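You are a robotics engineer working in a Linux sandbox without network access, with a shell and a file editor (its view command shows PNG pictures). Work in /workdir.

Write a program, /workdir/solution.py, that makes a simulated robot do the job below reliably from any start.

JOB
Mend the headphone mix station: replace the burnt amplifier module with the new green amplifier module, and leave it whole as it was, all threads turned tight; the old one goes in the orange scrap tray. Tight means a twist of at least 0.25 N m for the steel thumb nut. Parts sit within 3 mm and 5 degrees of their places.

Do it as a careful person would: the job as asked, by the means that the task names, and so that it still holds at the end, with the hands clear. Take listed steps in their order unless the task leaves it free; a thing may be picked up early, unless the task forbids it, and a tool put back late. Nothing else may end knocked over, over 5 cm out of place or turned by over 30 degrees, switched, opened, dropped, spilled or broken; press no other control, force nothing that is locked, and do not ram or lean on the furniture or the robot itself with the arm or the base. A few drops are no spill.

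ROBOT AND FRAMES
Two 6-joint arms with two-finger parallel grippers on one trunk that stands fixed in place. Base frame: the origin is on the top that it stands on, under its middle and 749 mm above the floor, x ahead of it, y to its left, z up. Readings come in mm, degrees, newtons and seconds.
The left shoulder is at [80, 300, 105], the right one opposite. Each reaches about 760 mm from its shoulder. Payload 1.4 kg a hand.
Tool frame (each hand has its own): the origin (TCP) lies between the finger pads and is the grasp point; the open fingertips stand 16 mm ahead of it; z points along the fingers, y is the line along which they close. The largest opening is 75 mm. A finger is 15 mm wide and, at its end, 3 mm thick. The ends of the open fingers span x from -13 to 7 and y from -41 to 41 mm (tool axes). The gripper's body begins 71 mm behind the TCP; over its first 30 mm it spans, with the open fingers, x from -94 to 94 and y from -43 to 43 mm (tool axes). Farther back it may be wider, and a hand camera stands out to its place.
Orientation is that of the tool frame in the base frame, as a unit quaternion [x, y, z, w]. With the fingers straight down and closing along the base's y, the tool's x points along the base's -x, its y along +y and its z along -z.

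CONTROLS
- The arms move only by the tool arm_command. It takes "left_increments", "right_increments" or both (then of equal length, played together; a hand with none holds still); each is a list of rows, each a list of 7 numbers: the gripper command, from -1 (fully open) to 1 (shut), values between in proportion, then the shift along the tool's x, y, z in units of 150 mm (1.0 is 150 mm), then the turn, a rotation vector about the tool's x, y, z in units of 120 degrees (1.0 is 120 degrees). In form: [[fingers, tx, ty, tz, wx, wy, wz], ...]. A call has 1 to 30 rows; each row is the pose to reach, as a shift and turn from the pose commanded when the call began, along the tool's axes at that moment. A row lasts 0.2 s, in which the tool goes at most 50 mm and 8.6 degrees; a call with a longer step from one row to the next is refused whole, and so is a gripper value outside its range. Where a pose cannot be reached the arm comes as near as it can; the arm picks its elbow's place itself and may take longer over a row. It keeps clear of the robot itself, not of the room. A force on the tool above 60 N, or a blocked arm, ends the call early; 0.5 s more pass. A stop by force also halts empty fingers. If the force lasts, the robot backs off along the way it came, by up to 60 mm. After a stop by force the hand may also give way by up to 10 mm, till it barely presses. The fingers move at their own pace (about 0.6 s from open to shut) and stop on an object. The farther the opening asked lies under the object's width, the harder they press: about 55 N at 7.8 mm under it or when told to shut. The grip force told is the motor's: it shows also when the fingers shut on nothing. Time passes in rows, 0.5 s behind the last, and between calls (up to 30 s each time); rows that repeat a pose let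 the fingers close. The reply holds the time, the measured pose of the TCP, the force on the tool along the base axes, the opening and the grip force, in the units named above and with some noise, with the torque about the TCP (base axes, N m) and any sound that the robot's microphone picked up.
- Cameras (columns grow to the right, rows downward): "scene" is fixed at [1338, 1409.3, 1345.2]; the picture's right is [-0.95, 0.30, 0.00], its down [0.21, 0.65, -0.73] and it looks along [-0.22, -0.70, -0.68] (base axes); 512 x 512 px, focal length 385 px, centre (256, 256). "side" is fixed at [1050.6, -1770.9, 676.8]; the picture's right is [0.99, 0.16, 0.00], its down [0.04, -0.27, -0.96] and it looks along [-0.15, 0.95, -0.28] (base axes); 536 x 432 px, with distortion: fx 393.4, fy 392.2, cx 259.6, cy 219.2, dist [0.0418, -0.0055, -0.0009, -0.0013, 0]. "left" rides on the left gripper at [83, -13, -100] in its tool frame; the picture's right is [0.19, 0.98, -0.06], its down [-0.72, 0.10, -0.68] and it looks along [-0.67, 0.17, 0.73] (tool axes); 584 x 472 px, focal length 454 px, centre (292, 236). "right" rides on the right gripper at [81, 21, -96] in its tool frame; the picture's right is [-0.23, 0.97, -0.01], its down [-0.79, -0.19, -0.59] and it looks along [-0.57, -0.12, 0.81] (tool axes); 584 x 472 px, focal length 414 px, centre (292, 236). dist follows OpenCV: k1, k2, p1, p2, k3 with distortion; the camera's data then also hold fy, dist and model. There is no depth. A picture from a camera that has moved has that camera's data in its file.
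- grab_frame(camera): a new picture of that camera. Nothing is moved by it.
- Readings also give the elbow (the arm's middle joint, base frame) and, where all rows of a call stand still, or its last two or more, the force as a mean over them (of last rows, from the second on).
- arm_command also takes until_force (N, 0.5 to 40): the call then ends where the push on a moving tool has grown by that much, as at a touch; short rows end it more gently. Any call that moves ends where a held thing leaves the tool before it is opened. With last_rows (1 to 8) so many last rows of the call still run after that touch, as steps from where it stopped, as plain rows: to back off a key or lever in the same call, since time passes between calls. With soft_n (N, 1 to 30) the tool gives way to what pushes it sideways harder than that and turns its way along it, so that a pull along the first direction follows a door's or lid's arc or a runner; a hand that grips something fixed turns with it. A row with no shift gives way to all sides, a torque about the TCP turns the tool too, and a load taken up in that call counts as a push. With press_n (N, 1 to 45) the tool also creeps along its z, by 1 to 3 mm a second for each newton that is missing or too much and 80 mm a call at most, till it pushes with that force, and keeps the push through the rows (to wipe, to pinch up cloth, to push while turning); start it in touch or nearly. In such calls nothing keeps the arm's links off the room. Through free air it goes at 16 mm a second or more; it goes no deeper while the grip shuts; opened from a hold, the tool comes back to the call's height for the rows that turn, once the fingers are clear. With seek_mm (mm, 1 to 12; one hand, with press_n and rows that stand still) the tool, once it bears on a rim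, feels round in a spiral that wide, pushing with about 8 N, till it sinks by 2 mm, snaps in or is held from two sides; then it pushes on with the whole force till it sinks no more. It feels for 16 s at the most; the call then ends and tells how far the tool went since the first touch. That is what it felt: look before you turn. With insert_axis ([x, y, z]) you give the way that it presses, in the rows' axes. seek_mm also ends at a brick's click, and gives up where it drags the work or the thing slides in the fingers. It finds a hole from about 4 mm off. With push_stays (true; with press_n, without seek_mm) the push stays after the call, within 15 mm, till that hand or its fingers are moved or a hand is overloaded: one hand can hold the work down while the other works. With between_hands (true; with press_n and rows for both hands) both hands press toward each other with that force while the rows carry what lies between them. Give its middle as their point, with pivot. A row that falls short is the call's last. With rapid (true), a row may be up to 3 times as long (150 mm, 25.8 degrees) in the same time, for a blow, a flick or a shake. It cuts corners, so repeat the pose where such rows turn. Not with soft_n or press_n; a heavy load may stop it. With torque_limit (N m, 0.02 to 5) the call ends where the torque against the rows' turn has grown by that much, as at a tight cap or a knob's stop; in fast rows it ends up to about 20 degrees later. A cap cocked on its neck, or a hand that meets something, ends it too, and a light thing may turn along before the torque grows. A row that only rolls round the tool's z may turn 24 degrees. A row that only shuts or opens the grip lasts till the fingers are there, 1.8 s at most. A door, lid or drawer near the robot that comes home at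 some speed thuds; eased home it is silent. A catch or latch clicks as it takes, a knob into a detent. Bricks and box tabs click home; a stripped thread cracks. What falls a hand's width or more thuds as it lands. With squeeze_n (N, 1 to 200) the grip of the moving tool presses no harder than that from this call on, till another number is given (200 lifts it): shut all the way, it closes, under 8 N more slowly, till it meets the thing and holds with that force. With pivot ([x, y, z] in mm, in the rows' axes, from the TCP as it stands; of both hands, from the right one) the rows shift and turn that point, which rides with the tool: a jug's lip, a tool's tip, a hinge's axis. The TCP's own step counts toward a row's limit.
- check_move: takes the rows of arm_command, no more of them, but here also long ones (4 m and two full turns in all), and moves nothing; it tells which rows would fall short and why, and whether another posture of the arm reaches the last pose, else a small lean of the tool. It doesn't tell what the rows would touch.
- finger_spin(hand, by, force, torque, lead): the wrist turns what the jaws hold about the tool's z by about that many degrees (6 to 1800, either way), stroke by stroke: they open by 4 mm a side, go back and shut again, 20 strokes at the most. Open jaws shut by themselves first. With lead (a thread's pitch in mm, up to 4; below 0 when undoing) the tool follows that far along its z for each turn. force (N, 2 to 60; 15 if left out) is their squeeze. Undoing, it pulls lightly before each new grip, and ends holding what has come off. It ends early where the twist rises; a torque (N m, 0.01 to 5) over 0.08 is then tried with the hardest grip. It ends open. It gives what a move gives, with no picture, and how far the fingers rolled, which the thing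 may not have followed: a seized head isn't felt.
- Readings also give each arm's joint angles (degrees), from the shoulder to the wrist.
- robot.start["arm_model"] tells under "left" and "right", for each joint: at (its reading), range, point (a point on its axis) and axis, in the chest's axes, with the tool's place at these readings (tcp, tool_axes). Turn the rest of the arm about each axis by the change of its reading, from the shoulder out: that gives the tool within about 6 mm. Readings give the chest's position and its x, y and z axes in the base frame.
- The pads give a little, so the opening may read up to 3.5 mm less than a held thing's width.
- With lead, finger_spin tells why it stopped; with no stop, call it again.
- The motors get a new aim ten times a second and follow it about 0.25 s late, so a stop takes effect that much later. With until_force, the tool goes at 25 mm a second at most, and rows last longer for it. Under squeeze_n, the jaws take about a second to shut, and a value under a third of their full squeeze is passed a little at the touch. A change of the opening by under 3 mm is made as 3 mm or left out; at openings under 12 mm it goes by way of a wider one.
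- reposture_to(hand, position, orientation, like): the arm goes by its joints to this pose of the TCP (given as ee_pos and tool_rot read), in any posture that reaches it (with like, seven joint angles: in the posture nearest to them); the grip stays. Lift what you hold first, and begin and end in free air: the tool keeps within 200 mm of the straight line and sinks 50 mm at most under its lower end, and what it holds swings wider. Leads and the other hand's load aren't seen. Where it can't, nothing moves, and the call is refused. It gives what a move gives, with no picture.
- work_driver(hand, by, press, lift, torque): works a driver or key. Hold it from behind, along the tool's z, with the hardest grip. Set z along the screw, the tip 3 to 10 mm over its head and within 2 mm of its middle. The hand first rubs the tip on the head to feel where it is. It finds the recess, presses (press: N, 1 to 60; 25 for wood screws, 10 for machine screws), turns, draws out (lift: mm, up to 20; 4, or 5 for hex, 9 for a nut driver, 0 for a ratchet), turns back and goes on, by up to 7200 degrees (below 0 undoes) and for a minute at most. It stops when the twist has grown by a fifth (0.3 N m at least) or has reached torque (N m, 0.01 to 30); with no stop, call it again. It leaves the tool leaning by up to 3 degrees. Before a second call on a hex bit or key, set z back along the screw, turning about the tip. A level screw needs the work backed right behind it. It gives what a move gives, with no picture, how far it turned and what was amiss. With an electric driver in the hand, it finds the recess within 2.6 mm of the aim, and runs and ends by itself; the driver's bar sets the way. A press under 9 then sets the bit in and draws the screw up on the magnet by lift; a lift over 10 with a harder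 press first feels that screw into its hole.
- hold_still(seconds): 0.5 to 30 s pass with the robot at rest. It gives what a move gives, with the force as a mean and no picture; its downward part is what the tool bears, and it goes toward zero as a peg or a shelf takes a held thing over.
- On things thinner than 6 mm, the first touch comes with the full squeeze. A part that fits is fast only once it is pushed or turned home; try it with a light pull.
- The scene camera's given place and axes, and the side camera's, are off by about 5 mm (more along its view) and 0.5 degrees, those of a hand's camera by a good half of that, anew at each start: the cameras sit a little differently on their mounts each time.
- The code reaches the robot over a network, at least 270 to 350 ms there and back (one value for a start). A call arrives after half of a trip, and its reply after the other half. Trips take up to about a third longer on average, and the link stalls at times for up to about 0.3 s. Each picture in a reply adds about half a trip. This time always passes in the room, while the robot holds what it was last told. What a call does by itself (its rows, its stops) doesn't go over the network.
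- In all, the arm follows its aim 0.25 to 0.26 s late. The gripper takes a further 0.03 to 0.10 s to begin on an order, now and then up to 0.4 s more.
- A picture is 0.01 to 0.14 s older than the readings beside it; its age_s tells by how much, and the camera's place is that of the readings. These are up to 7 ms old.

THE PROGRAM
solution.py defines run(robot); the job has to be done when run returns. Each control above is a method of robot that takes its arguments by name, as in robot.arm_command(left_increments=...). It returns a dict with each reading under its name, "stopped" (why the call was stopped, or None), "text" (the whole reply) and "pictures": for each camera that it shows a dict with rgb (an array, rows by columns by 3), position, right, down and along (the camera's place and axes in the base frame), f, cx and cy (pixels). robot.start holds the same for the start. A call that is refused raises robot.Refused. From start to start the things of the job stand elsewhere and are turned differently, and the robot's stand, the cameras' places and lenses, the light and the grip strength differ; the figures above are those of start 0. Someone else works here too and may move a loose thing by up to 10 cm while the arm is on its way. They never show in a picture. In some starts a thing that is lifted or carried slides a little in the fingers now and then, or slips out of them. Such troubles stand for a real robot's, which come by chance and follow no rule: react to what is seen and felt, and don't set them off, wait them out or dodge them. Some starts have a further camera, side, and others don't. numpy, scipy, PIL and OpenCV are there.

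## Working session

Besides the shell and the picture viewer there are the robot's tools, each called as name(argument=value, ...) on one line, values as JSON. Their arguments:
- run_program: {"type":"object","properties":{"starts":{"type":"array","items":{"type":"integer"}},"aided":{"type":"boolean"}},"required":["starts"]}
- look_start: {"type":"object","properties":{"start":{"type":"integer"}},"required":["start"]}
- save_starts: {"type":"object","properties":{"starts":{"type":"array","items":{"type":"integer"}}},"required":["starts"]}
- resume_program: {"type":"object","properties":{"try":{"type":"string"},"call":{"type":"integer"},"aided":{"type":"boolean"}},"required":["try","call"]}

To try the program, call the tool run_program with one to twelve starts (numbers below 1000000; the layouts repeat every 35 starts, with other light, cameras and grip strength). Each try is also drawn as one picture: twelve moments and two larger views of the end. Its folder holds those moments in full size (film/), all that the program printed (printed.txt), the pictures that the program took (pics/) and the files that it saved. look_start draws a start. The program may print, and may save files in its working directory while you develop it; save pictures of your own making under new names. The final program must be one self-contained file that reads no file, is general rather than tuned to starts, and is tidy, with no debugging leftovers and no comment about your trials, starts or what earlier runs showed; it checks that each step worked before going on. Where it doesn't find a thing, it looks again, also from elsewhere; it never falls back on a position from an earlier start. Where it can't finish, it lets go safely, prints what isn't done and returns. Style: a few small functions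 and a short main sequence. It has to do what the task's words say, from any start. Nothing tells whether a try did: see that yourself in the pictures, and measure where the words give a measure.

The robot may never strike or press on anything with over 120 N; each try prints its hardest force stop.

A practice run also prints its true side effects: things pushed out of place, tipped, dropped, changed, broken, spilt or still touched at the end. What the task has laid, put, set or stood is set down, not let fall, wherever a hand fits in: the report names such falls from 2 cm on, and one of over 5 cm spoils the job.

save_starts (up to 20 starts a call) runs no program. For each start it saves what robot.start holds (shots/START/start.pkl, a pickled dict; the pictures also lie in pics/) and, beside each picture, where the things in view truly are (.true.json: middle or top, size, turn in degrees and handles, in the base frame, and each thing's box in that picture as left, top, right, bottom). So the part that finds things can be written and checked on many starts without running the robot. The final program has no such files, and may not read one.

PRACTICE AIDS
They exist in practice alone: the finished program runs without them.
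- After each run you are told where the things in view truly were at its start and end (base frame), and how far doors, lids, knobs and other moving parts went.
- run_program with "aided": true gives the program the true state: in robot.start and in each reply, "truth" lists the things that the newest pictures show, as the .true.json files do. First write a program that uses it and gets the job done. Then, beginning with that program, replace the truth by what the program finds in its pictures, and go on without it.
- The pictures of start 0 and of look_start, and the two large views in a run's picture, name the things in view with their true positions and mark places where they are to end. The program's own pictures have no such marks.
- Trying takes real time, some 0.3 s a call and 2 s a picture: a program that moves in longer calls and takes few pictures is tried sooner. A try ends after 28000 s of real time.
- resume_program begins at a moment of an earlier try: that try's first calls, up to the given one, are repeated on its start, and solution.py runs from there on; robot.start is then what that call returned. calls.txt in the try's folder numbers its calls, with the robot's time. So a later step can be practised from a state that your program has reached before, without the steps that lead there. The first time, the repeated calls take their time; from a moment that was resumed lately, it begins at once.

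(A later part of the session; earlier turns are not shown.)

View /workdir/v/o.png

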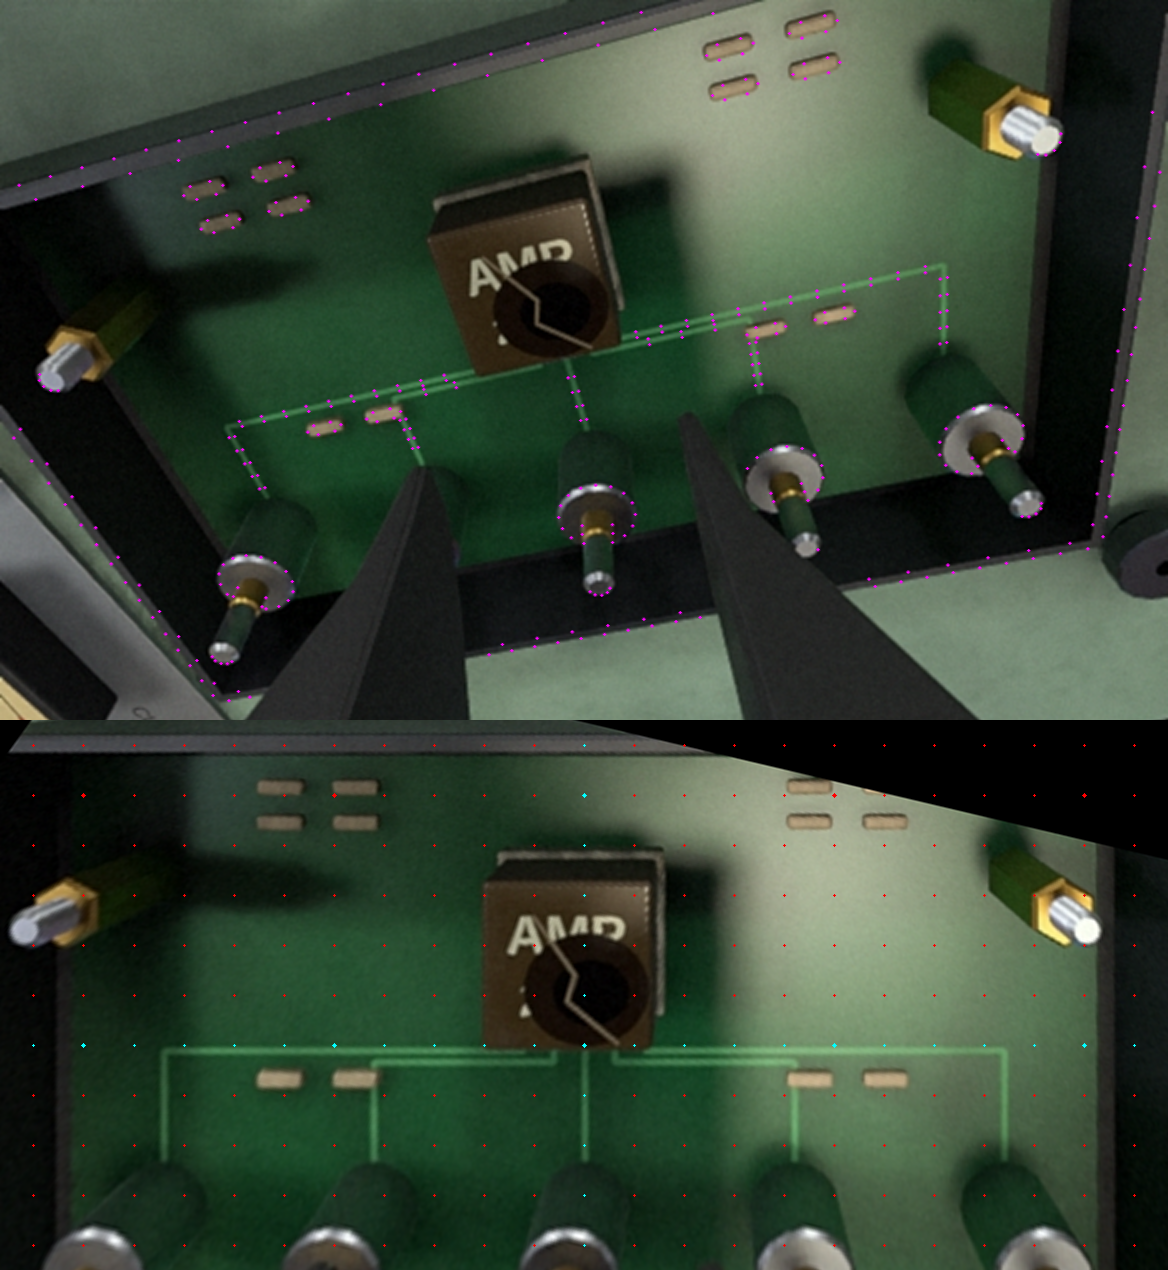

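```bash
cd /workdir && ls && ls src v runs | head -120 && wc -l src/*.py *.py && cat src/a_geometry.py src/b_vision.py
```

```text
__pycache__
build.py
cal.py
cal2.py
cal3.py
dev.py
devlib.py
err.py
exp_nut.py
fing.py
fitcase.py
geo.py
guard.py
guardfit.py
lab.py
lag.py
m.py
mont.py
own.py
pics
plan_test.py
runs
shots
sol.py
solution.py
src
start0
stiff.py
t1.py
tab.py
tab2.py
v
vis.py
runs:
002_start1
004_start1
005_start1
006_start1
007_start1
008_start1
009_start0
010_start0
011_start0
011_start2
011_start4
011_start8
012_start0
013_start0
014_start0
015_start0
016_start0
017_start0
018_start0
019_start0
020_start0
021_start0
022_start0
023_start0
024_start0
025_start0
026_start0
027_start0
028_start0
029_start0
030_start0

src:
a_geometry.py
b_vision.py
c_parts.py
d_calibration.py
e_arm.py
f_bench.py

v:
Ts_open.pkl
a.pkl
a.png
b.pkl
b.png
knobs_off.pkl
nut.pkl
nut1off.pkl
nutb.pkl
o.pkl
o.png
o2.png
open.pkl
plate.pkl
plateup.pkl
views_open.pkl
white.pkl
   129 src/a_geometry.py
   205 src/b_vision.py
    59 src/c_parts.py
    58 src/d_calibration.py
   232 src/e_arm.py
   155 src/f_bench.py
     2 build.py
    32 cal.py
    18 cal2.py
    12 cal3.py
    70 dev.py
   119 devlib.py
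    15 err.py
    28 exp_nut.py
    55 fing.py
    32 fitcase.py
    89 geo.py
    22 guard.py
    28 guardfit.py
    65 lab.py
    15 lag.py
    14 m.py
    12 mont.py
    20 own.py
    22 plan_test.py
   836 sol.py
    24 solution.py
    27 stiff.py
    13 t1.py
    14 tab.py
    17 tab2.py
   119 vis.py
  2558 total
"""Replaces the amplifier module of the headphone mix station.

The hand cameras match edge models of the parts; the same sightings calibrate
both arms.  Units are mm, degrees and newtons, and poses are 4 x 4 matrices.
"""
import contextlib
import itertools

import cv2
import numpy as np
from scipy.spatial.transform import Rotation

# ------------------------------------------------------------------ poses


def pose(rotation=np.eye(3), position=(0, 0, 0)):
    T = np.eye(4)
    T[:3, :3], T[:3, 3] = rotation, position
    return T


def shift(x=0.0, y=0.0, z=0.0):
    return pose(position=(x, y, z))


def turn(axis, degrees):
    """Rotation about x, y or z (0, 1, 2); takes an array of angles as well."""
    a = np.radians(degrees)
    i, j = (axis + 1) % 3, (axis + 2) % 3
    T = np.zeros(np.shape(a) + (4, 4)) + np.eye(4)
    T[..., i, i] = T[..., j, j] = np.cos(a)
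    T[..., j, i], T[..., i, j] = np.sin(a), -np.sin(a)
    return T


def level(x, y, z, yaw):
    return shift(x, y, z) @ turn(2, yaw)


def yaw_of(T):
    return np.degrees(np.arctan2(T[1, 0] - T[0, 1], T[0, 0] + T[1, 1]))


def tilt_of(T):
    return np.degrees(np.arccos(np.clip(T[2, 2], -1, 1)))


def wrap(degrees, period=360):
    return (degrees + period / 2) % period - period / 2


def inv(T):
    return pose(T[:3, :3].T, -T[:3, :3].T @ T[:3, 3])


def apply(T, points):
    return np.asarray(points, float) @ T[:3, :3].T + T[:3, 3]


def exp6(x):
    """Pose from a shift and a rotation vector."""
    return pose(cv2.Rodrigues(np.radians(np.asarray(x[3:], float)))[0], x[:3])


def log6(T):
    return np.r_[T[:3, 3], np.degrees(Rotation.from_matrix(T[:3, :3]).as_rotvec())]


def norm(v):
    return np.linalg.norm(v, axis=-1)


DOWN = turn(1, 180)

# ------------------------------------------------------------------ the arms' geometry

SHOULDER = {"left": np.array([60., 300, 105]), "right": np.array([60., -300, 105])}
LINKS = [(0, 0, 0), (20, 0, 0), (0, 0, 264), (-60, 0, 245), (0, 0, 74), (0, 0, 0)]
AXES = [2, 1, 1, 1, 0, 2]
WRIST_TO_TOOL = shift(44, 0, 166.27)
LOWER = np.array([-148, -88, 2, -88, -88, -118.])
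UPPER = np.array([148, 118, 175, 88, 88, 118.])
STIFFNESS = np.array([80, 80, 80, 10, 10, 10.])  # N m per radian
TIP = 15.8  # the fingertips ahead of the TCP


def frames(side, q):
    """The six link frames and the tool's frame, for one posture or many."""
    T, out = shift(*SHOULDER[side]), []
    for k, (link, axis) in enumerate(zip(LINKS, AXES)):
        T = T @ shift(*link) @ turn(axis, q[..., k])
        out.append(T)
    return out + [T @ WRIST_TO_TOOL]


def forward(side, q):
    return frames(side, q)[-1]


def inverse(side, T):
    """Joint angles for one tool pose or many; NaN where it is out of reach."""
    x, y, z = np.moveaxis((T @ inv(WRIST_TO_TOOL))[..., :3, 3] - SHOULDER[side], -1, 0)
    swing = np.degrees(np.arctan2(y, x))
    R = turn(2, -swing) @ T
    pitch = np.arctan2(R[..., 0, 2], R[..., 2, 2]) % (2 * np.pi)
    r, z = np.hypot(x, y) - 20 - 74 * np.sin(pitch), z - 74 * np.cos(pitch)
    upper, fore = 264, np.hypot(60, 245)
    with np.errstate(invalid="ignore"):
        bend = np.arccos((r * r + z * z - upper ** 2 - fore ** 2) / (2 * upper * fore))
    lift = np.arctan2(r, z) - np.arctan2(fore * np.sin(bend), upper + fore * np.cos(bend))
    elbow = bend + np.arctan2(60, 245)
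    return np.degrees(np.stack([np.radians(swing), lift, elbow, pitch - lift - elbow,
                                -np.arcsin(R[..., 1, 2].clip(-1, 1)), np.arctan2(R[..., 1, 0], R[..., 1, 1])], -1))


def slack(q):
    """Degrees left to the nearest joint limit or to a stretched elbow."""
    room = np.minimum(q - LOWER, UPPER - q)
    room[..., 2] -= 28
    return np.nan_to_num(room.min(-1), nan=-99)


def jacobian(side, q, point):
    """Motion of a point of the tool (m, radians) per radian of each joint."""
    F = frames(side, q)
    axes = np.array([T[:3, a] for T, a in zip(F, AXES)])
    return np.c_[np.cross(axes, [point - T[:3, 3] for T in F[:6]]) / 1000, axes].T


# ------------------------------------------------------------------ pictures and edge models
# An edge model is a function of the eye's position (in the part's frame).  It returns rows of
# [point, direction out across the edge, tangent, colour contrast across the edge].

MIX = np.array([[.333, .333, .333], [1.2, -1.2, 0], [.5, .5, -1]], np.float32)
ANY = np.zeros(3)
COARSE, MARGIN = 3, 80


def log_colour(rgb):
    """Brightness and two colour differences, all but free of the lighting."""
    return np.log(np.asarray(rgb, np.float32) + 20) @ MIX.T


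def contrast(inside, outside):
    d = log_colour(outside) - log_colour(inside)
    return d / norm(d)


def line(a, b, out, colour=ANY, n=8):
    a, b = np.array(a, float), np.array(b, float)
    t = (np.arange(n) + .5) / n
    return np.c_[a + t[:, None] * (b - a), np.tile(np.r_[out, (b - a) / norm(b - a), colour], (n, 1))]


def circle(centre, radius, colour=ANY, n=24):
    a = (np.arange(n) + .5) * 2 * np.pi / n
    out = np.c_[np.cos(a), np.sin(a), 0 * a]
    return np.c_[centre + radius * out, out, -out[:, 1], out[:, 0], 0 * a, np.tile(colour, (n, 1))]


def rectangle(centre, length, width, colour=ANY, step=5):
    corners = np.add(centre, np.array([[-1, -1, 0], [1, -1, 0], [1, 1, 0], [-1, 1, 0]]) * (length / 2, width / 2, 0))
    outs = [(0, -1, 0), (1, 0, 0), (0, 1, 0), (-1, 0, 0)]
    return np.vstack([line(corners[i], corners[(i + 1) % 4], outs[i], colour, int((length, width)[i % 2] / step) + 1)
                      for i in range(4)])


def flanks(eye, centre, radius, low, high, colour=ANY, n=4):
    """The two outlines of an upright cylinder."""
    d = eye[:2] - centre[:2]
    half = np.arccos(min(radius / (norm(d) + 1e-9), 1))
    outs = [np.array([np.cos(a), np.sin(a), 0]) for a in np.arctan2(d[1], d[0]) + np.array([half, -half])]
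    return np.vstack([line(centre + radius * o + (0, 0, low), centre + radius * o + (0, 0, high), o, colour, n)
                      for o in outs])


def facing(edges, eye, sign=1):
    """The edges on the side towards the eye, or with sign -1 on the far side."""
    return edges[sign * ((eye - edges[:, :3]) * edges[:, 3:6]).sum(1) > 0]


def unhidden(edges, eye, cylinders=(), boxes=()):
    """Drops the edges behind upright cylinders (x, y, radius, low, high) or boxes (low, high)."""
    P = edges[:, :3] + .6 * edges[:, 3:6]
    D = np.where(np.abs(eye - P) < 1e-9, 1e-9, eye - P)
    hidden = np.zeros(len(P), bool)
    for x, y, radius, low, high in cylinders:
        q = P[:, :2] - (x, y)
        a, b = (D[:, :2] ** 2).sum(1), (q * D[:, :2]).sum(1)
        root = np.sqrt(np.maximum(b * b - a * ((q * q).sum(1) - radius ** 2), 0))
        t0, t1 = (low - P[:, 2]) / D[:, 2], (high - P[:, 2]) / D[:, 2]
        enter = np.maximum((-b - root) / a, np.minimum(t0, t1))
        hidden |= np.minimum((root - b) / a, np.maximum(t0, t1)) > np.maximum(enter, 0) + 1e-3
    for low, high in boxes:
        t0, t1 = (np.array(low) - P) / D, (np.array(high) - P) / D
        hidden |= np.maximum(t0, t1).min(1) > np.maximum(np.minimum(t0, t1).max(1), 0) + 1e-3
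    return edges[~hidden]


def camera_pose(picture):
    u, _, vt = np.linalg.svd(np.array([picture["right"], picture["down"], picture["along"]]).T)
    return pose(u @ vt, picture["position"])


def sample(image, uv):
    uv = uv.astype(np.float32)
    return cv2.remap(image, uv[..., 0], uv[..., 1], cv2.INTER_LINEAR, borderMode=cv2.BORDER_REPLICATE)


class Match:
    """A fitted pose, the share and number of edge points that agree, and the fit's information."""

    def __init__(self, T, share=0.0, count=0, information=None):
        self.T, self.share, self.count, self.information = T, share, count, information


class View:
    """A picture and its camera's pose; parts are fitted in the frame that this pose is given in."""

    def __init__(self, picture, camera):
        self.rgb, self.f, self.camera = picture["rgb"], picture["f"], camera
        self.centre = np.array([picture["cx"], picture["cy"]]) - .5
        self.soft = cv2.GaussianBlur(self.rgb.astype(np.float32), (0, 0), .7)
        self.covered = np.zeros(self.rgb.shape[:2], np.uint8)
        self.size = np.array(self.covered.shape[::-1])
        self.gradients, self.responses = None, {}

    def pixel(self, Q):
        return Q[..., :2] / np.maximum(Q[..., 2:], 1) * self.f + self.centre

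    def project(self, points):
        return self.pixel(apply(inv(self.camera), points))

    def on_plane(self, uv, height):
        """Where the rays of these pixels meet a level plane."""
        rays = np.c_[(np.reshape(uv, (-1, 2)) - self.centre) / self.f, np.ones(np.size(uv) // 2)] @ self.camera[:3, :3].T
        return self.camera[:3, 3] + rays * (height - self.camera[2, 3]) / np.minimum(rays[:, 2:], -1e-3)

    def cover(self, points):
        """Marks the outline of these points as hiding what lies behind it."""
        Q = apply(inv(self.camera), points)
        if Q[:, 2].max() > 10:
            hull = cv2.convexHull(self.pixel(np.maximum(Q, (-1e9, -1e9, 5))).round().astype(np.int32))
            cv2.fillConvexPoly(self.covered, hull, 1)
            cv2.polylines(self.covered, [hull], True, 1, 8)

    def shows(self, uv):
        inside = ((uv > 3) & (uv < self.size - 4)).all(1)
        u, v = np.where(inside[:, None], uv, 0).round().astype(int).T
        return inside & (self.covered[v, u] == 0)

    def outline(self, model, C):
        """The model's edges for a pose in the camera's frame, with their pixels and normals."""
        edges = model(inv(C)[:3, 3])
        Q = apply(C, edges[:, :3])
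        edges, Q = edges[Q[:, 2] > 20], Q[Q[:, 2] > 20]
        uv = self.pixel(Q)
        out, along = (self.pixel(Q + .1 * edges[:, k:k + 3] @ C[:3, :3].T) - uv for k in (3, 6))
        normals = along[:, ::-1] * (1, -1) / (norm(along)[:, None] + 1e-12)
        return edges, uv, normals * np.where((normals * out).sum(1) < 0, -1, 1)[:, None]

    def edge_offsets(self, uv, normals, colours, reach):
        """How far along each normal the nearest fitting edge lies, and its strength."""
        steps = np.arange(-reach - 2, reach + 3.0)
        spots = uv[:, None] + steps[:, None] * normals[:, None]
        rgb = sum(sample(self.soft, spots + k * (normals[:, ::-1] * (-1, 1))[:, None]) for k in (-1, 0, 1)) / 3
        profile = log_colour(rgb)
        change, steps = profile[:, 2:] - profile[:, :-2], steps[1:-1]
        rise = np.where(colours.any(1)[:, None], np.einsum("nkc,nc->nk", change, colours), norm(change))
        rise *= rise > .45 * norm(change)
        peaks = rise * (rise >= np.roll(rise, 1, 1)) * (rise > np.roll(rise, -1, 1))
        peaks[:, [0, -1]] = 0
        worth = np.minimum(peaks, .25 + .2 * peaks) * np.exp(-.5 * (steps / (.7 * reach)) ** 2)
        n, k = np.arange(len(uv)), worth.argmax(1).clip(2, len(steps) - 3)
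        plain = rgb[:, 2:] - rgb[:, :-2]
        near = np.einsum("nkc,nc->nk", plain[n[:, None], k[:, None] + np.arange(-2, 3)], plain[n, k])
        m = near[:, 1:4].argmax(1)
        a, b, c = near[n, m], near[n, m + 1], near[n, m + 2]
        return steps[k] + m - 1 + np.clip(.5 * (a - c) / np.minimum(a - 2 * b + c, -1e-6), -.5, .5), peaks[n, k]

    def fit(self, model, T, sigma, reaches=(10, 6, 4, 3, 3), prior=None):
        """Fits a part's pose; sigma is the room around the prior, along the part's own axes."""
        C, expected = inv(self.camera) @ T, inv(self.camera) @ (T if prior is None else prior)
        stiffness = np.diag(1 / np.square(sigma))
        for reach in reaches:
            edges, uv, normals = self.outline(model, C)
            seen = self.shows(uv)
            if seen.sum() < 8:
                return Match(T)
            edges, uv, normals = edges[seen], uv[seen], normals[seen]
            offsets, strength = self.edge_offsets(uv, normals, edges[:, 9:], reach)
            goal = (uv * normals).sum(1) + offsets
            for cut in (1.3 * reach, .65 * reach, .43 * reach):
                Q = apply(C, edges[:, :3])
                miss = goal - (self.pixel(Q) * normals).sum(1)
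                pull = np.c_[normals, -(normals * Q[:, :2]).sum(1) / Q[:, 2]] * self.f / Q[:, 2:] @ C[:3, :3]
                J = np.c_[pull, np.radians(np.cross(edges[:, :3], pull))]
                weight = np.clip((strength - .03) / .12, 0, 1) * np.clip(1 - (miss / cut) ** 2, 0, 1) ** 2
                information = J.T @ (J * weight[:, None]) + stiffness
                C = C @ exp6(np.linalg.solve(information, J.T @ (weight * miss) - stiffness @ log6(inv(expected) @ C)))
        good = (np.abs(miss) < 1) & (strength > .05)
        return Match(self.camera @ C, good.mean(), good.sum(), information)

    def response(self, direction, *colour):
        """Coarse map of how well the picture shows an edge of this direction and contrast."""
        if self.gradients is None:
            small = cv2.resize(log_colour(self.soft), None, fx=1 / COARSE, fy=1 / COARSE, interpolation=cv2.INTER_AREA)
            small = cv2.GaussianBlur(small, (0, 0), .6)
            clear = cv2.resize(self.covered, small.shape[1::-1], interpolation=cv2.INTER_NEAREST)[..., None] == 0
            self.gradients = [cv2.Sobel(small, -1, 1 - k, k, ksize=1) * clear for k in (0, 1)]
        if (direction, colour) not in self.responses:
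            (gx, gy), (c, s) = self.gradients, np.float32([np.cos(direction * np.pi / 8), np.sin(direction * np.pi / 8)])
            across, along = gx * c + gy * s, gx * s - gy * c
            power, stray = (np.einsum("ijc,ijc->ij", g, g) for g in (across, along))
            fitting = np.maximum(across @ np.float32(colour), 0) ** 2 if any(colour) else power
            self.responses[direction, colour] = np.pad(fitting / (power + 2 * stray + .02), MARGIN)
        return self.responses[direction, colour]

    def slide(self, model, T, reach):
        """Slides a model up to reach pixels over the picture; gives the best score and pose."""
        m, C = min(int(reach / COARSE), MARGIN // 2), inv(self.camera) @ T
        edges, uv, normals = self.outline(model, C)
        cells = ((uv + .5) / COARSE - .5).round().astype(int)
        directions = (np.arctan2(normals[:, 1], normals[:, 0]) * 8 / np.pi).round().astype(int) % 16
        near = ((cells >= -m) & (cells < self.size // COARSE + m)).all(1)
        score = np.zeros((2 * m + 1, 2 * m + 1), np.float32)
        for (u, v), direction, colour in zip((cells[near] + MARGIN).tolist(), directions[near].tolist(), edges[near, 9:].tolist()):
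            score += self.response(direction, *colour)[v - m:v + m + 1, u - m:u + m + 1]
        dv, du = (np.array(np.unravel_index(score.argmax(), score.shape)) - m) * COARSE / self.f
        if C[2, 3] > 40:
            return score.max(), self.camera @ shift(du * C[2, 3], dv * C[2, 3]) @ C
        return score.max(), T
```

```bash
cd /workdir && cat src/c_parts.py src/d_calibration.py src/e_arm.py
```

```text
# ------------------------------------------------------------------ the parts
# The station's frame lies in the middle of the faceplate's top, x along the knobs, y towards the meter.

PLATE_TOP = 43  # over the table
GREY, BLACK, CREAM = (150, 140, 145), (30, 30, 30), (240, 200, 140)
KNOB_COLOURS = {"red": (200, 30, 40), "yellow": (235, 185, 30), "green": (30, 140, 60),
                "blue": (25, 70, 170), "white": (235, 225, 225)}
SHAFTS = {name: np.array([42. * (k - 2), -32, 0]) for k, name in enumerate(KNOB_COLOURS)}
STUDS = [np.array([x, 34., 0]) for x in (-86, 86)]
METER = ((-29.9, 11.1, 0), (29.9, 40.9, 19.5))


def finger_edges(width):
    def model(eye):
        edges = []
        for s in (-1, 1):
            tip, knee, root, back, heel, front = (np.array([x, s * (width / 2 + y), z]) for x, y, z in (
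                (6.6, 2.94, 14.4), (6.73, 7.53, -12.55), (7.2, 25, -55.3), (-6.7, 0, 14.4), (-40, 1.1, -30), (6.6, 0, 14.4)))
            edges += [line(tip + .08 * (knee - tip), knee + .1 * (tip - knee), (0, s, 0), n=12),
                      line(knee + .08 * (root - knee), root + .2 * (knee - root), (0, s, 0), n=14),
                      line(front + (0, .8 * s, .3), front + (0, 2 * s, .3), (0, 0, 1), n=2)]
            if s * eye[1] < width / 2 - 4:
                edges += [line(back + .1 * (heel - back), heel, (0, -s, 0), n=16),
                          line(front + .15 * (back - front), back + .2 * (front - back), (0, -s, 0), n=5)]
        return np.vstack(edges)
    return model


def finger_hulls(width):
    """Convex pieces of the fingers and their slide, in the tool's frame."""
    cuts = [(15.5, -7, 3), (-12.5, -26, 7.6), (-56, -50, 26), (-90, -50, 27)]
    hulls = [[(x, s * (width / 2 + y), z) for z, back, thick in pair for x in (7, back) for y in (0, thick)]
             for s in (-1, 1) for pair in zip(cuts, cuts[1:])]
    return hulls + [list(itertools.product((7, -60), (-70, 70), (-62, -100)))]


def plate_edges(knobs=(), nuts=()):
    """The faceplate with the knobs and nuts that are on it."""
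    fixed = [rectangle((0, 0, 0), 219.3, 129.5, step=5.5),
             rectangle((0, 26, 20), 52.3, 22.3, contrast(CREAM, (60, 50, 50)), 4),
             rectangle((0, 26, 0), 60, 30, contrast(BLACK, GREY), 4.5)]
    for name, at in SHAFTS.items():
        fixed += [circle(at, 17, contrast(KNOB_COLOURS[name], GREY), 32), circle(at, 14, contrast(GREY, KNOB_COLOURS[name]), 20),
                  circle(at + (0, 21.5, 0), 1.75, contrast(BLACK, GREY), 6)]
    fixed = np.vstack(fixed)
    solids = [(*SHAFTS[name][:2], r, 0, top) for name in knobs for r, top in ((9, 21), (11.5, 4))]
    solids += [(*STUDS[k][:2], 11.5, 6, 14) for k in nuts]

    def model(eye):
        edges = [fixed]
        for name in knobs:
            edges += [flanks(eye, SHAFTS[name], 10.55, 6, 19), facing(circle(SHAFTS[name] + (0, 0, 22.3), 10.3), eye, -1)]
        for k in nuts:
            top = STUDS[k] + (0, 0, 14.7)
            edges += [facing(circle(top, 12.2), eye, -1), circle(top, 3, contrast((10, 10, 10), (70, 65, 70)), 8)]
        return unhidden(np.vstack(edges), eye, solids, [METER])
    return model


# ------------------------------------------------------------------ calibration


class Calibration:
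    """Kalman filter over each arm's joint offsets, play and tool error, and the landmarks' poses."""

    ARM_SIGMA = np.r_[1.5, 1.2, 1.5, 2.5, 2, 2.5, [.14] * 6, .8, .6, .8, .3, .3, .6]
    PLACE = {"left": np.arange(18), "right": np.arange(18, 36), "station": np.arange(36, 40), "tray": np.arange(40, 44)}

    def __init__(self):
        self.x = np.zeros(44)
        self.P = np.diag(np.r_[self.ARM_SIGMA, self.ARM_SIGMA, [50.] * 8] ** 2)

    def tool(self, side, q, x=None):
        """The tool's true pose at these joint readings."""
        x = (self.x if x is None else x)[self.PLACE[side]]
        return forward(side, q + x[:6] + x[6:12]) @ exp6(x[12:])

    def joints(self, side, T):
        """The joint readings at which the tool truly has this pose."""
        x = self.x[self.PLACE[side]]
        return inverse(side, T @ inv(exp6(x[12:]))) - x[:6] - x[6:12]

    def landmark(self, name):
        return level(*self.x[self.PLACE[name]])

    def loosen(self, name, sigma, T=None):
        """The landmark may have moved by this much (x, y, z, yaw), and lies near T if that is given."""
        k = self.PLACE[name]
        self.P[k, k] += np.square(sigma)
        if T is not None:
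            self.x[k] = *T[:3, 3], yaw_of(T)

    def moved(self, side, travel):
        """Joints that turn lose what was known of their play, and the offsets drift with the posture."""
        offsets, play = self.PLACE[side][:6], self.PLACE[side][6:12]
        keep = np.ones(44)
        keep[play] = .5 * np.exp(-np.abs(travel) / 20) + .5 * np.exp(-np.abs(travel) / 1)
        self.x, self.P = self.x * keep, self.P * np.outer(keep, keep)
        self.P[play, play] += (1 - keep[play] ** 2) * self.ARM_SIGMA[6:12] ** 2
        self.P[offsets, offsets] += 1e-4 * np.abs(travel)

    def update(self, side, q, name, in_tool, information):
        """Takes in a landmark's pose as it was seen from the tool."""
        def miss(x):
            return log6(inv(self.tool(side, q, x) @ in_tool) @ level(*x[self.PLACE[name]]))
        noise = np.linalg.inv(information) + np.diag(np.square([.1, .1, .15, .08, .08, .06]))
        x, H = self.x, np.zeros((6, 44))
        for _ in range(2):
            error = miss(x)
            for k in np.r_[self.PLACE[side], self.PLACE[name]]:
                H[:, k] = (miss(x + .01 * np.eye(44)[k]) - error) / .01
            gain = self.P @ H.T @ np.linalg.inv(H @ self.P @ H.T + noise)
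            x = self.x - gain @ (error + H @ (self.x - x))
        self.x, self.P = x, self.P - gain @ H @ self.P
        self.P = (self.P + self.P.T) / 2


# ------------------------------------------------------------------ the arms


class Trouble(Exception):
    """A step did not work."""


class OutOfReach(Trouble):
    """The robot would not take a pose."""


class Dropped(Trouble):
    """The held part has left the fingers."""


class Arm:
    """One arm, driven by its joints so that their friction and softness can be allowed for."""

    def __init__(self, robot, side, calibration):
        self.robot, self.side, self.calibration = robot, side, calibration
        self.other, self.q, self.load = None, None, None
        self.note(robot.start)
        self.command, self.opening = self.q, 75.0
        self.given_mount = inv(forward(side, self.q)) @ camera_pose(robot.start["pictures"][side])
        self.mount = self.given_mount
        # Each joint trails its command by an offset plus a friction band in the direction of travel.
        self.lag = np.c_[np.zeros(6), [.2, .65, .45, .55, .45, .3]]
        self.lag_spread = np.tile(np.diag([.5, .2]) ** 2, (6, 1, 1))

    def note(self, reply):
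        rotation = Rotation.from_quat(reply[self.side + "_tool_rot"]).as_matrix()
        self.note_pose(pose(rotation, reply[self.side + "_ee_pos"]))
        self.width, self.force = reply[self.side + "_width"], np.array(reply[self.side + "_contact_force"])

    def note_pose(self, T):
        q = inverse(self.side, T)
        if self.q is not None and np.abs(q - self.q).max() > .1:
            self.calibration.moved(self.side, q - self.q)
        self.q = q

    @property
    def tool(self):
        return self.calibration.tool(self.side, self.q)

    def joints(self, T):
        return self.calibration.joints(self.side, T)

    def call(self, control, **arguments):
        reply = getattr(self.robot, control)(**arguments)
        self.note(reply)
        self.other.note(reply)
        return reply

    def lose_command(self):
        """After a call that steers by itself, the command is only known to lie near the reading."""
        self.command = self.q + self.lag[:, 0]
        self.lag_spread[:, 0, 0] += .5 ** 2

    def send(self, postures, openings=None, **options):
        """Commands these postures in turn, with more rows wherever a step is too long for one."""
        path, widths = [self.command], [self.opening]
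        longest = np.array([45, 8.2]) * (3 if "rapid" in options else 1)
        for q, opening in zip(postures, itertools.repeat(self.opening) if openings is None else openings):
            step = log6(inv(forward(self.side, path[-1])) @ forward(self.side, q))
            rows = int((norm(step.reshape(2, 3)) / longest).max()) + 1
            path += list(np.linspace(path[-1], q, rows + 1)[1:])
            widths += [opening] * rows
        poses, reply = forward(self.side, np.array(path)), None
        for part in np.array_split(np.arange(1, len(path)), (len(path) + 28) // 30):
            steps = np.array([log6(inv(poses[part[0] - 1]) @ poses[k]) for k in part])
            for before, step in itertools.pairwise(steps):
                if norm(step[3:] - before[3:]) > 180:
                    step[3:] *= 1 - 360 / norm(step[3:])
            rows = np.c_[1 - np.array(widths)[part] / 37.5, steps[:, :3] / 150, steps[:, 3:] / 120].tolist()
            reply = self.call("arm_command", **{self.side + "_increments": rows}, **options)
            self.command, self.opening = path[part[-1]], widths[part[-1]]
            if "out of reach" in reply["text"] and not reply["stopped"]:
                self.lose_command()
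                raise OutOfReach(f"the {self.side} arm cannot reach")
            if reply["stopped"] or "press_n" in options:
                self.lose_command()
                break
        return reply

    def aims(self, path):
        """The commands under which the joints follow a path, from its second posture on."""
        way = np.sign(np.diff(path, axis=0)) * (np.ptp(path, axis=0) > .04)
        return path[1:] + self.lag[:, 0] + .9 * self.lag[:, 1] * way

    def follow(self, waypoints, pace=35, free=True):
        """Moves through joint waypoints at about pace mm a row, slowing at sharp corners and at the end."""
        points = np.array([self.q, *waypoints])
        steps = np.array([log6(inv(a) @ b) * (1, 1, 1, 5, 5, 5) for a, b in itertools.pairwise(forward(self.side, points))])
        distance = np.cumsum(np.r_[0, np.maximum(norm(steps.reshape(-1, 2, 3)).max(1), 1e-6)])
        legs = np.diff(points, axis=0) / (norm(np.diff(points, axis=0))[:, None] + 1e-9)
        stops = np.r_[0, distance[1:-1][(legs[1:] * legs[:-1]).sum(1) < .85], distance[-1]]
        marks = [0]
        for a, b in itertools.pairwise(stops):
            t = np.linspace(0, 1, int(1.3 * (b - a) / pace) + 3)[1:]
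            marks += list(a + (t + t * t * (3 - 2 * t)) / 2 * (b - a))
        path = np.array([np.interp(marks, distance, c) for c in points.T]).T
        way, before = np.sign(path[-1] - path[-2]) * (np.ptp(path, axis=0) > .04), self.q
        reply = self.send(self.aims(path))
        if reply["stopped"]:
            raise Trouble(f"the {self.side} arm was stopped: {reply['stopped']}")
        if free:
            self.learn_lag(way, self.q - before, points[-1] - points[-2], np.abs(np.diff(points, axis=0)).sum(0))

    def learn_lag(self, way, moved, last_leg, travel):
        self.lag_spread[:, 0, 0] += 2e-4 * travel.max() + 1e-3
        self.lag_spread[:, 1, 1] += 2e-4
        for k in np.flatnonzero((way != 0) & ((moved * way > -.05) | (np.abs(last_leg) > 1))):
            h, P = np.array([1, way[k]]), self.lag_spread[k]
            surprise = self.command[k] - self.q[k] - h @ self.lag[k]
            if abs(moved[k]) > .12 or surprise * way[k] > 0:
                gain = P @ h / (h @ P @ h + .14 ** 2)
                self.lag[k] += gain * surprise
                self.lag_spread[k] = P - np.outer(gain, h @ P)
        self.lag[:, 1] = self.lag[:, 1].clip(.05, 2.5)

    def straight(self, T, pace=12, free=True):
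        """Moves the tool along a straight line."""
        start = self.tool
        step = log6(inv(start) @ T)
        shares = np.linspace(0, 1, int(max(norm(step[:3]) / 25, norm(step[3:]) / 8)) + 2)[1:]
        waypoints = self.joints(np.array([start @ exp6(share * step) for share in shares]))
        if slack(waypoints).min() < -12 or np.any((waypoints < LOWER - 1.5) | (waypoints > UPPER + 1.5)):
            raise OutOfReach(f"the {self.side} arm cannot reach")
        self.follow(waypoints, pace, free)

    def settle(self, T, tolerance=.7, tries=6):
        """Corrects the joints that are off until the tool is within the tolerance; gives the miss."""
        for attempt in range(tries + 1):
            error = log6(inv(self.tool) @ T)
            miss = max(norm(error[:2]), .6 * abs(error[2]), .8 * norm(error[3:]))
            if miss < tolerance or attempt == tries:
                return miss
            off = self.joints(T) - self.q
            levers = np.radians(1000 * norm(jacobian(self.side, self.q, T[:3, 3])[:3].T)) + .8
            self.follow([self.q + off * (np.abs(off) * levers > .4 * tolerance)])

    def grip(self, *openings):
        """Moves the fingers to these openings in turn."""
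        self.opening = openings[-1]
        rows = [[1 - opening / 37.5] + [0] * 6 for opening in openings]
        if self.call("arm_command", **{self.side + "_increments": rows})["stopped"]:
            self.lose_command()

    def clasp(self, width):
        """Shuts the fingers by steps on a part of this width; tells whether they hold it."""
        self.grip(*[w for w in width + np.array([4, .5, -3, -6.5]) if 0 < w < self.opening - 3], 0)
        return abs(self.width - width + 1) < 2.5

    def bent(self, newtons, about, ahead=0.0, recoil_upright=False):
        """The command under which the tool, at a posture and ahead of its TCP, pushes down (or pulls up).

        With recoil_upright the force leans a little, so that a sudden release sends the tool straight up.
        """
        J = jacobian(self.side, about, apply(forward(self.side, about), (0, 0, ahead)))[:3]
        force = np.linalg.solve(J / STIFFNESS @ J.T, (0, 0, 1)) if recoil_upright else np.array([0, 0, 1.])
        bend = np.degrees(-newtons * force / force[2] @ J / STIFFNESS)
        return about + self.lag[:, 0] + bend + np.clip(bend, -self.lag[:, 1], self.lag[:, 1])

    def push(self, *load):
        """Eases into the push that bent describes."""
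        goal = self.bent(*load)
        rows = int(np.abs((goal - self.command) * STIFFNESS).max() / 130) + 1
        return self.send(np.linspace(self.command, goal, rows + 1)[1:])

    def look(self):
        picture = self.robot.grab_frame(camera=self.side)["pictures"][self.side]
        self.note_pose(camera_pose(picture) @ inv(self.given_mount))
        view = View(picture, self.tool @ self.mount)
        for hull in finger_hulls(self.width):
            view.cover(apply(self.tool, hull))
        return view

    def find_camera(self):
        """Finds the camera's true place on the hand from the outlines of the fingers."""
        view = View(self.robot.grab_frame(camera=self.side)["pictures"][self.side], self.given_mount)
        model = finger_edges(self.width)
        match = view.fit(model, view.slide(model, np.eye(4), 30)[1], [3, 3, 3, .05, .05, .05], (10, 8, 5, 3, 3), np.eye(4))
        self.mount = inv(match.T) @ self.given_mount
        return match.share


# Spheres (x, y, z, radius) that fill a finger, the hand and the links.
FINGER = np.array([(x, y, z, r) for z, y, r, xs in (
    (12.5, 1, 3.3, (-4, 3.5)), (4, 2, 3.5, (-10, -3, 3.5)), (-5, 3, 4, (-16, -6, 3)), (-15, 4, 5, (-23, -10, 2)),
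    (-28, 7, 8, (-31, -16, 0)), (-46, 11, 12, (-48, -27, -5)), (-60, 13, 14, (-76, -50, -28, -6))) for x in xs])
HAND = np.array([(x, y, -84, 17) for x in (-78, -45, -10) for y in (-28, 0, 28)]
                + [(-44, 0, z, 31) for z in (-112, -140, -166)] + [(x, 0, -105, 17) for x in (-5, 22, 48)])
LINK_SPHERES = {1: np.array([(0, 0, -20, 56), (0, 0, 35, 48), (0, 0, 90, 46), (0, 0, 150, 46), (0, 0, 205, 46)]),
                2: np.array([(0, 0, 5, 60), (-35, 0, 65, 58), (-56, 0, 125, 40), (-56, 0, 180, 38), (-53, 0, 245, 50)]),
                3: np.array([(-67, 0, 84, 35), (-67, 0, 54, 35), (0, 0, 26, 45)])}


def spheres(arm, q, width=None, true=True):
    """Centres and radii of the spheres that fill the arm and what it holds, for one posture or many.

    They lie where the arm truly is, or else where the robot's own collision guard takes it to be.
    """
    width = arm.width if width is None else width
    F = frames(arm.side, q + true * arm.calibration.x[Calibration.PLACE[arm.side][:6]])
    groups = [(F[6], (FINGER + (0, width / 2, 0, 0)) * (1, s, 1, 1)) for s in (-1, 1)]
    groups += [(F[6], np.vstack([HAND, [*(arm.mount[:3, 3] + (-3, 0, -8)), 26]]))]
    if arm.load is not None:
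        groups.append((F[6], arm.load))
    groups += [(F[k], balls) for k, balls in LINK_SPHERES.items()]
    centres = [balls[:, :3] @ np.swapaxes(T[..., :3, :3], -1, -2) + T[..., None, :3, 3] for T, balls in groups]
    return np.concatenate(centres, -2), np.concatenate([balls[:, 3] for _, balls in groups])


def gap_to_boxes(centres, radii, boxes):
    """Least distance from the spheres to boxes (pose of the middle, half sizes)."""
    gap = np.full(centres.shape[:-2], 999.)
    for T, half in boxes:
        outside = np.abs(apply(inv(T), centres)) - half
        gap = np.minimum(gap, (norm(np.maximum(outside, 0)) + np.minimum(outside.max(-1), 0) - radii).min(-1))
    return gap


def gap_to_spheres(centres, radii, others, other_radii):
    square = (centres ** 2).sum(-1)[..., None] + (others ** 2).sum(-1)[..., None, :] - 2 * centres @ np.swapaxes(others, -1, -2)
    return (np.sqrt(np.maximum(square, 0)) - radii[:, None] - other_radii).min((-1, -2))


def gap_to_itself(centres, radii):
    """Least distance of the hand from its own upper arm."""
    return gap_to_spheres(centres[..., :-13, :], radii[:-13], centres[..., -13:-8, :], radii[-13:-8])
```

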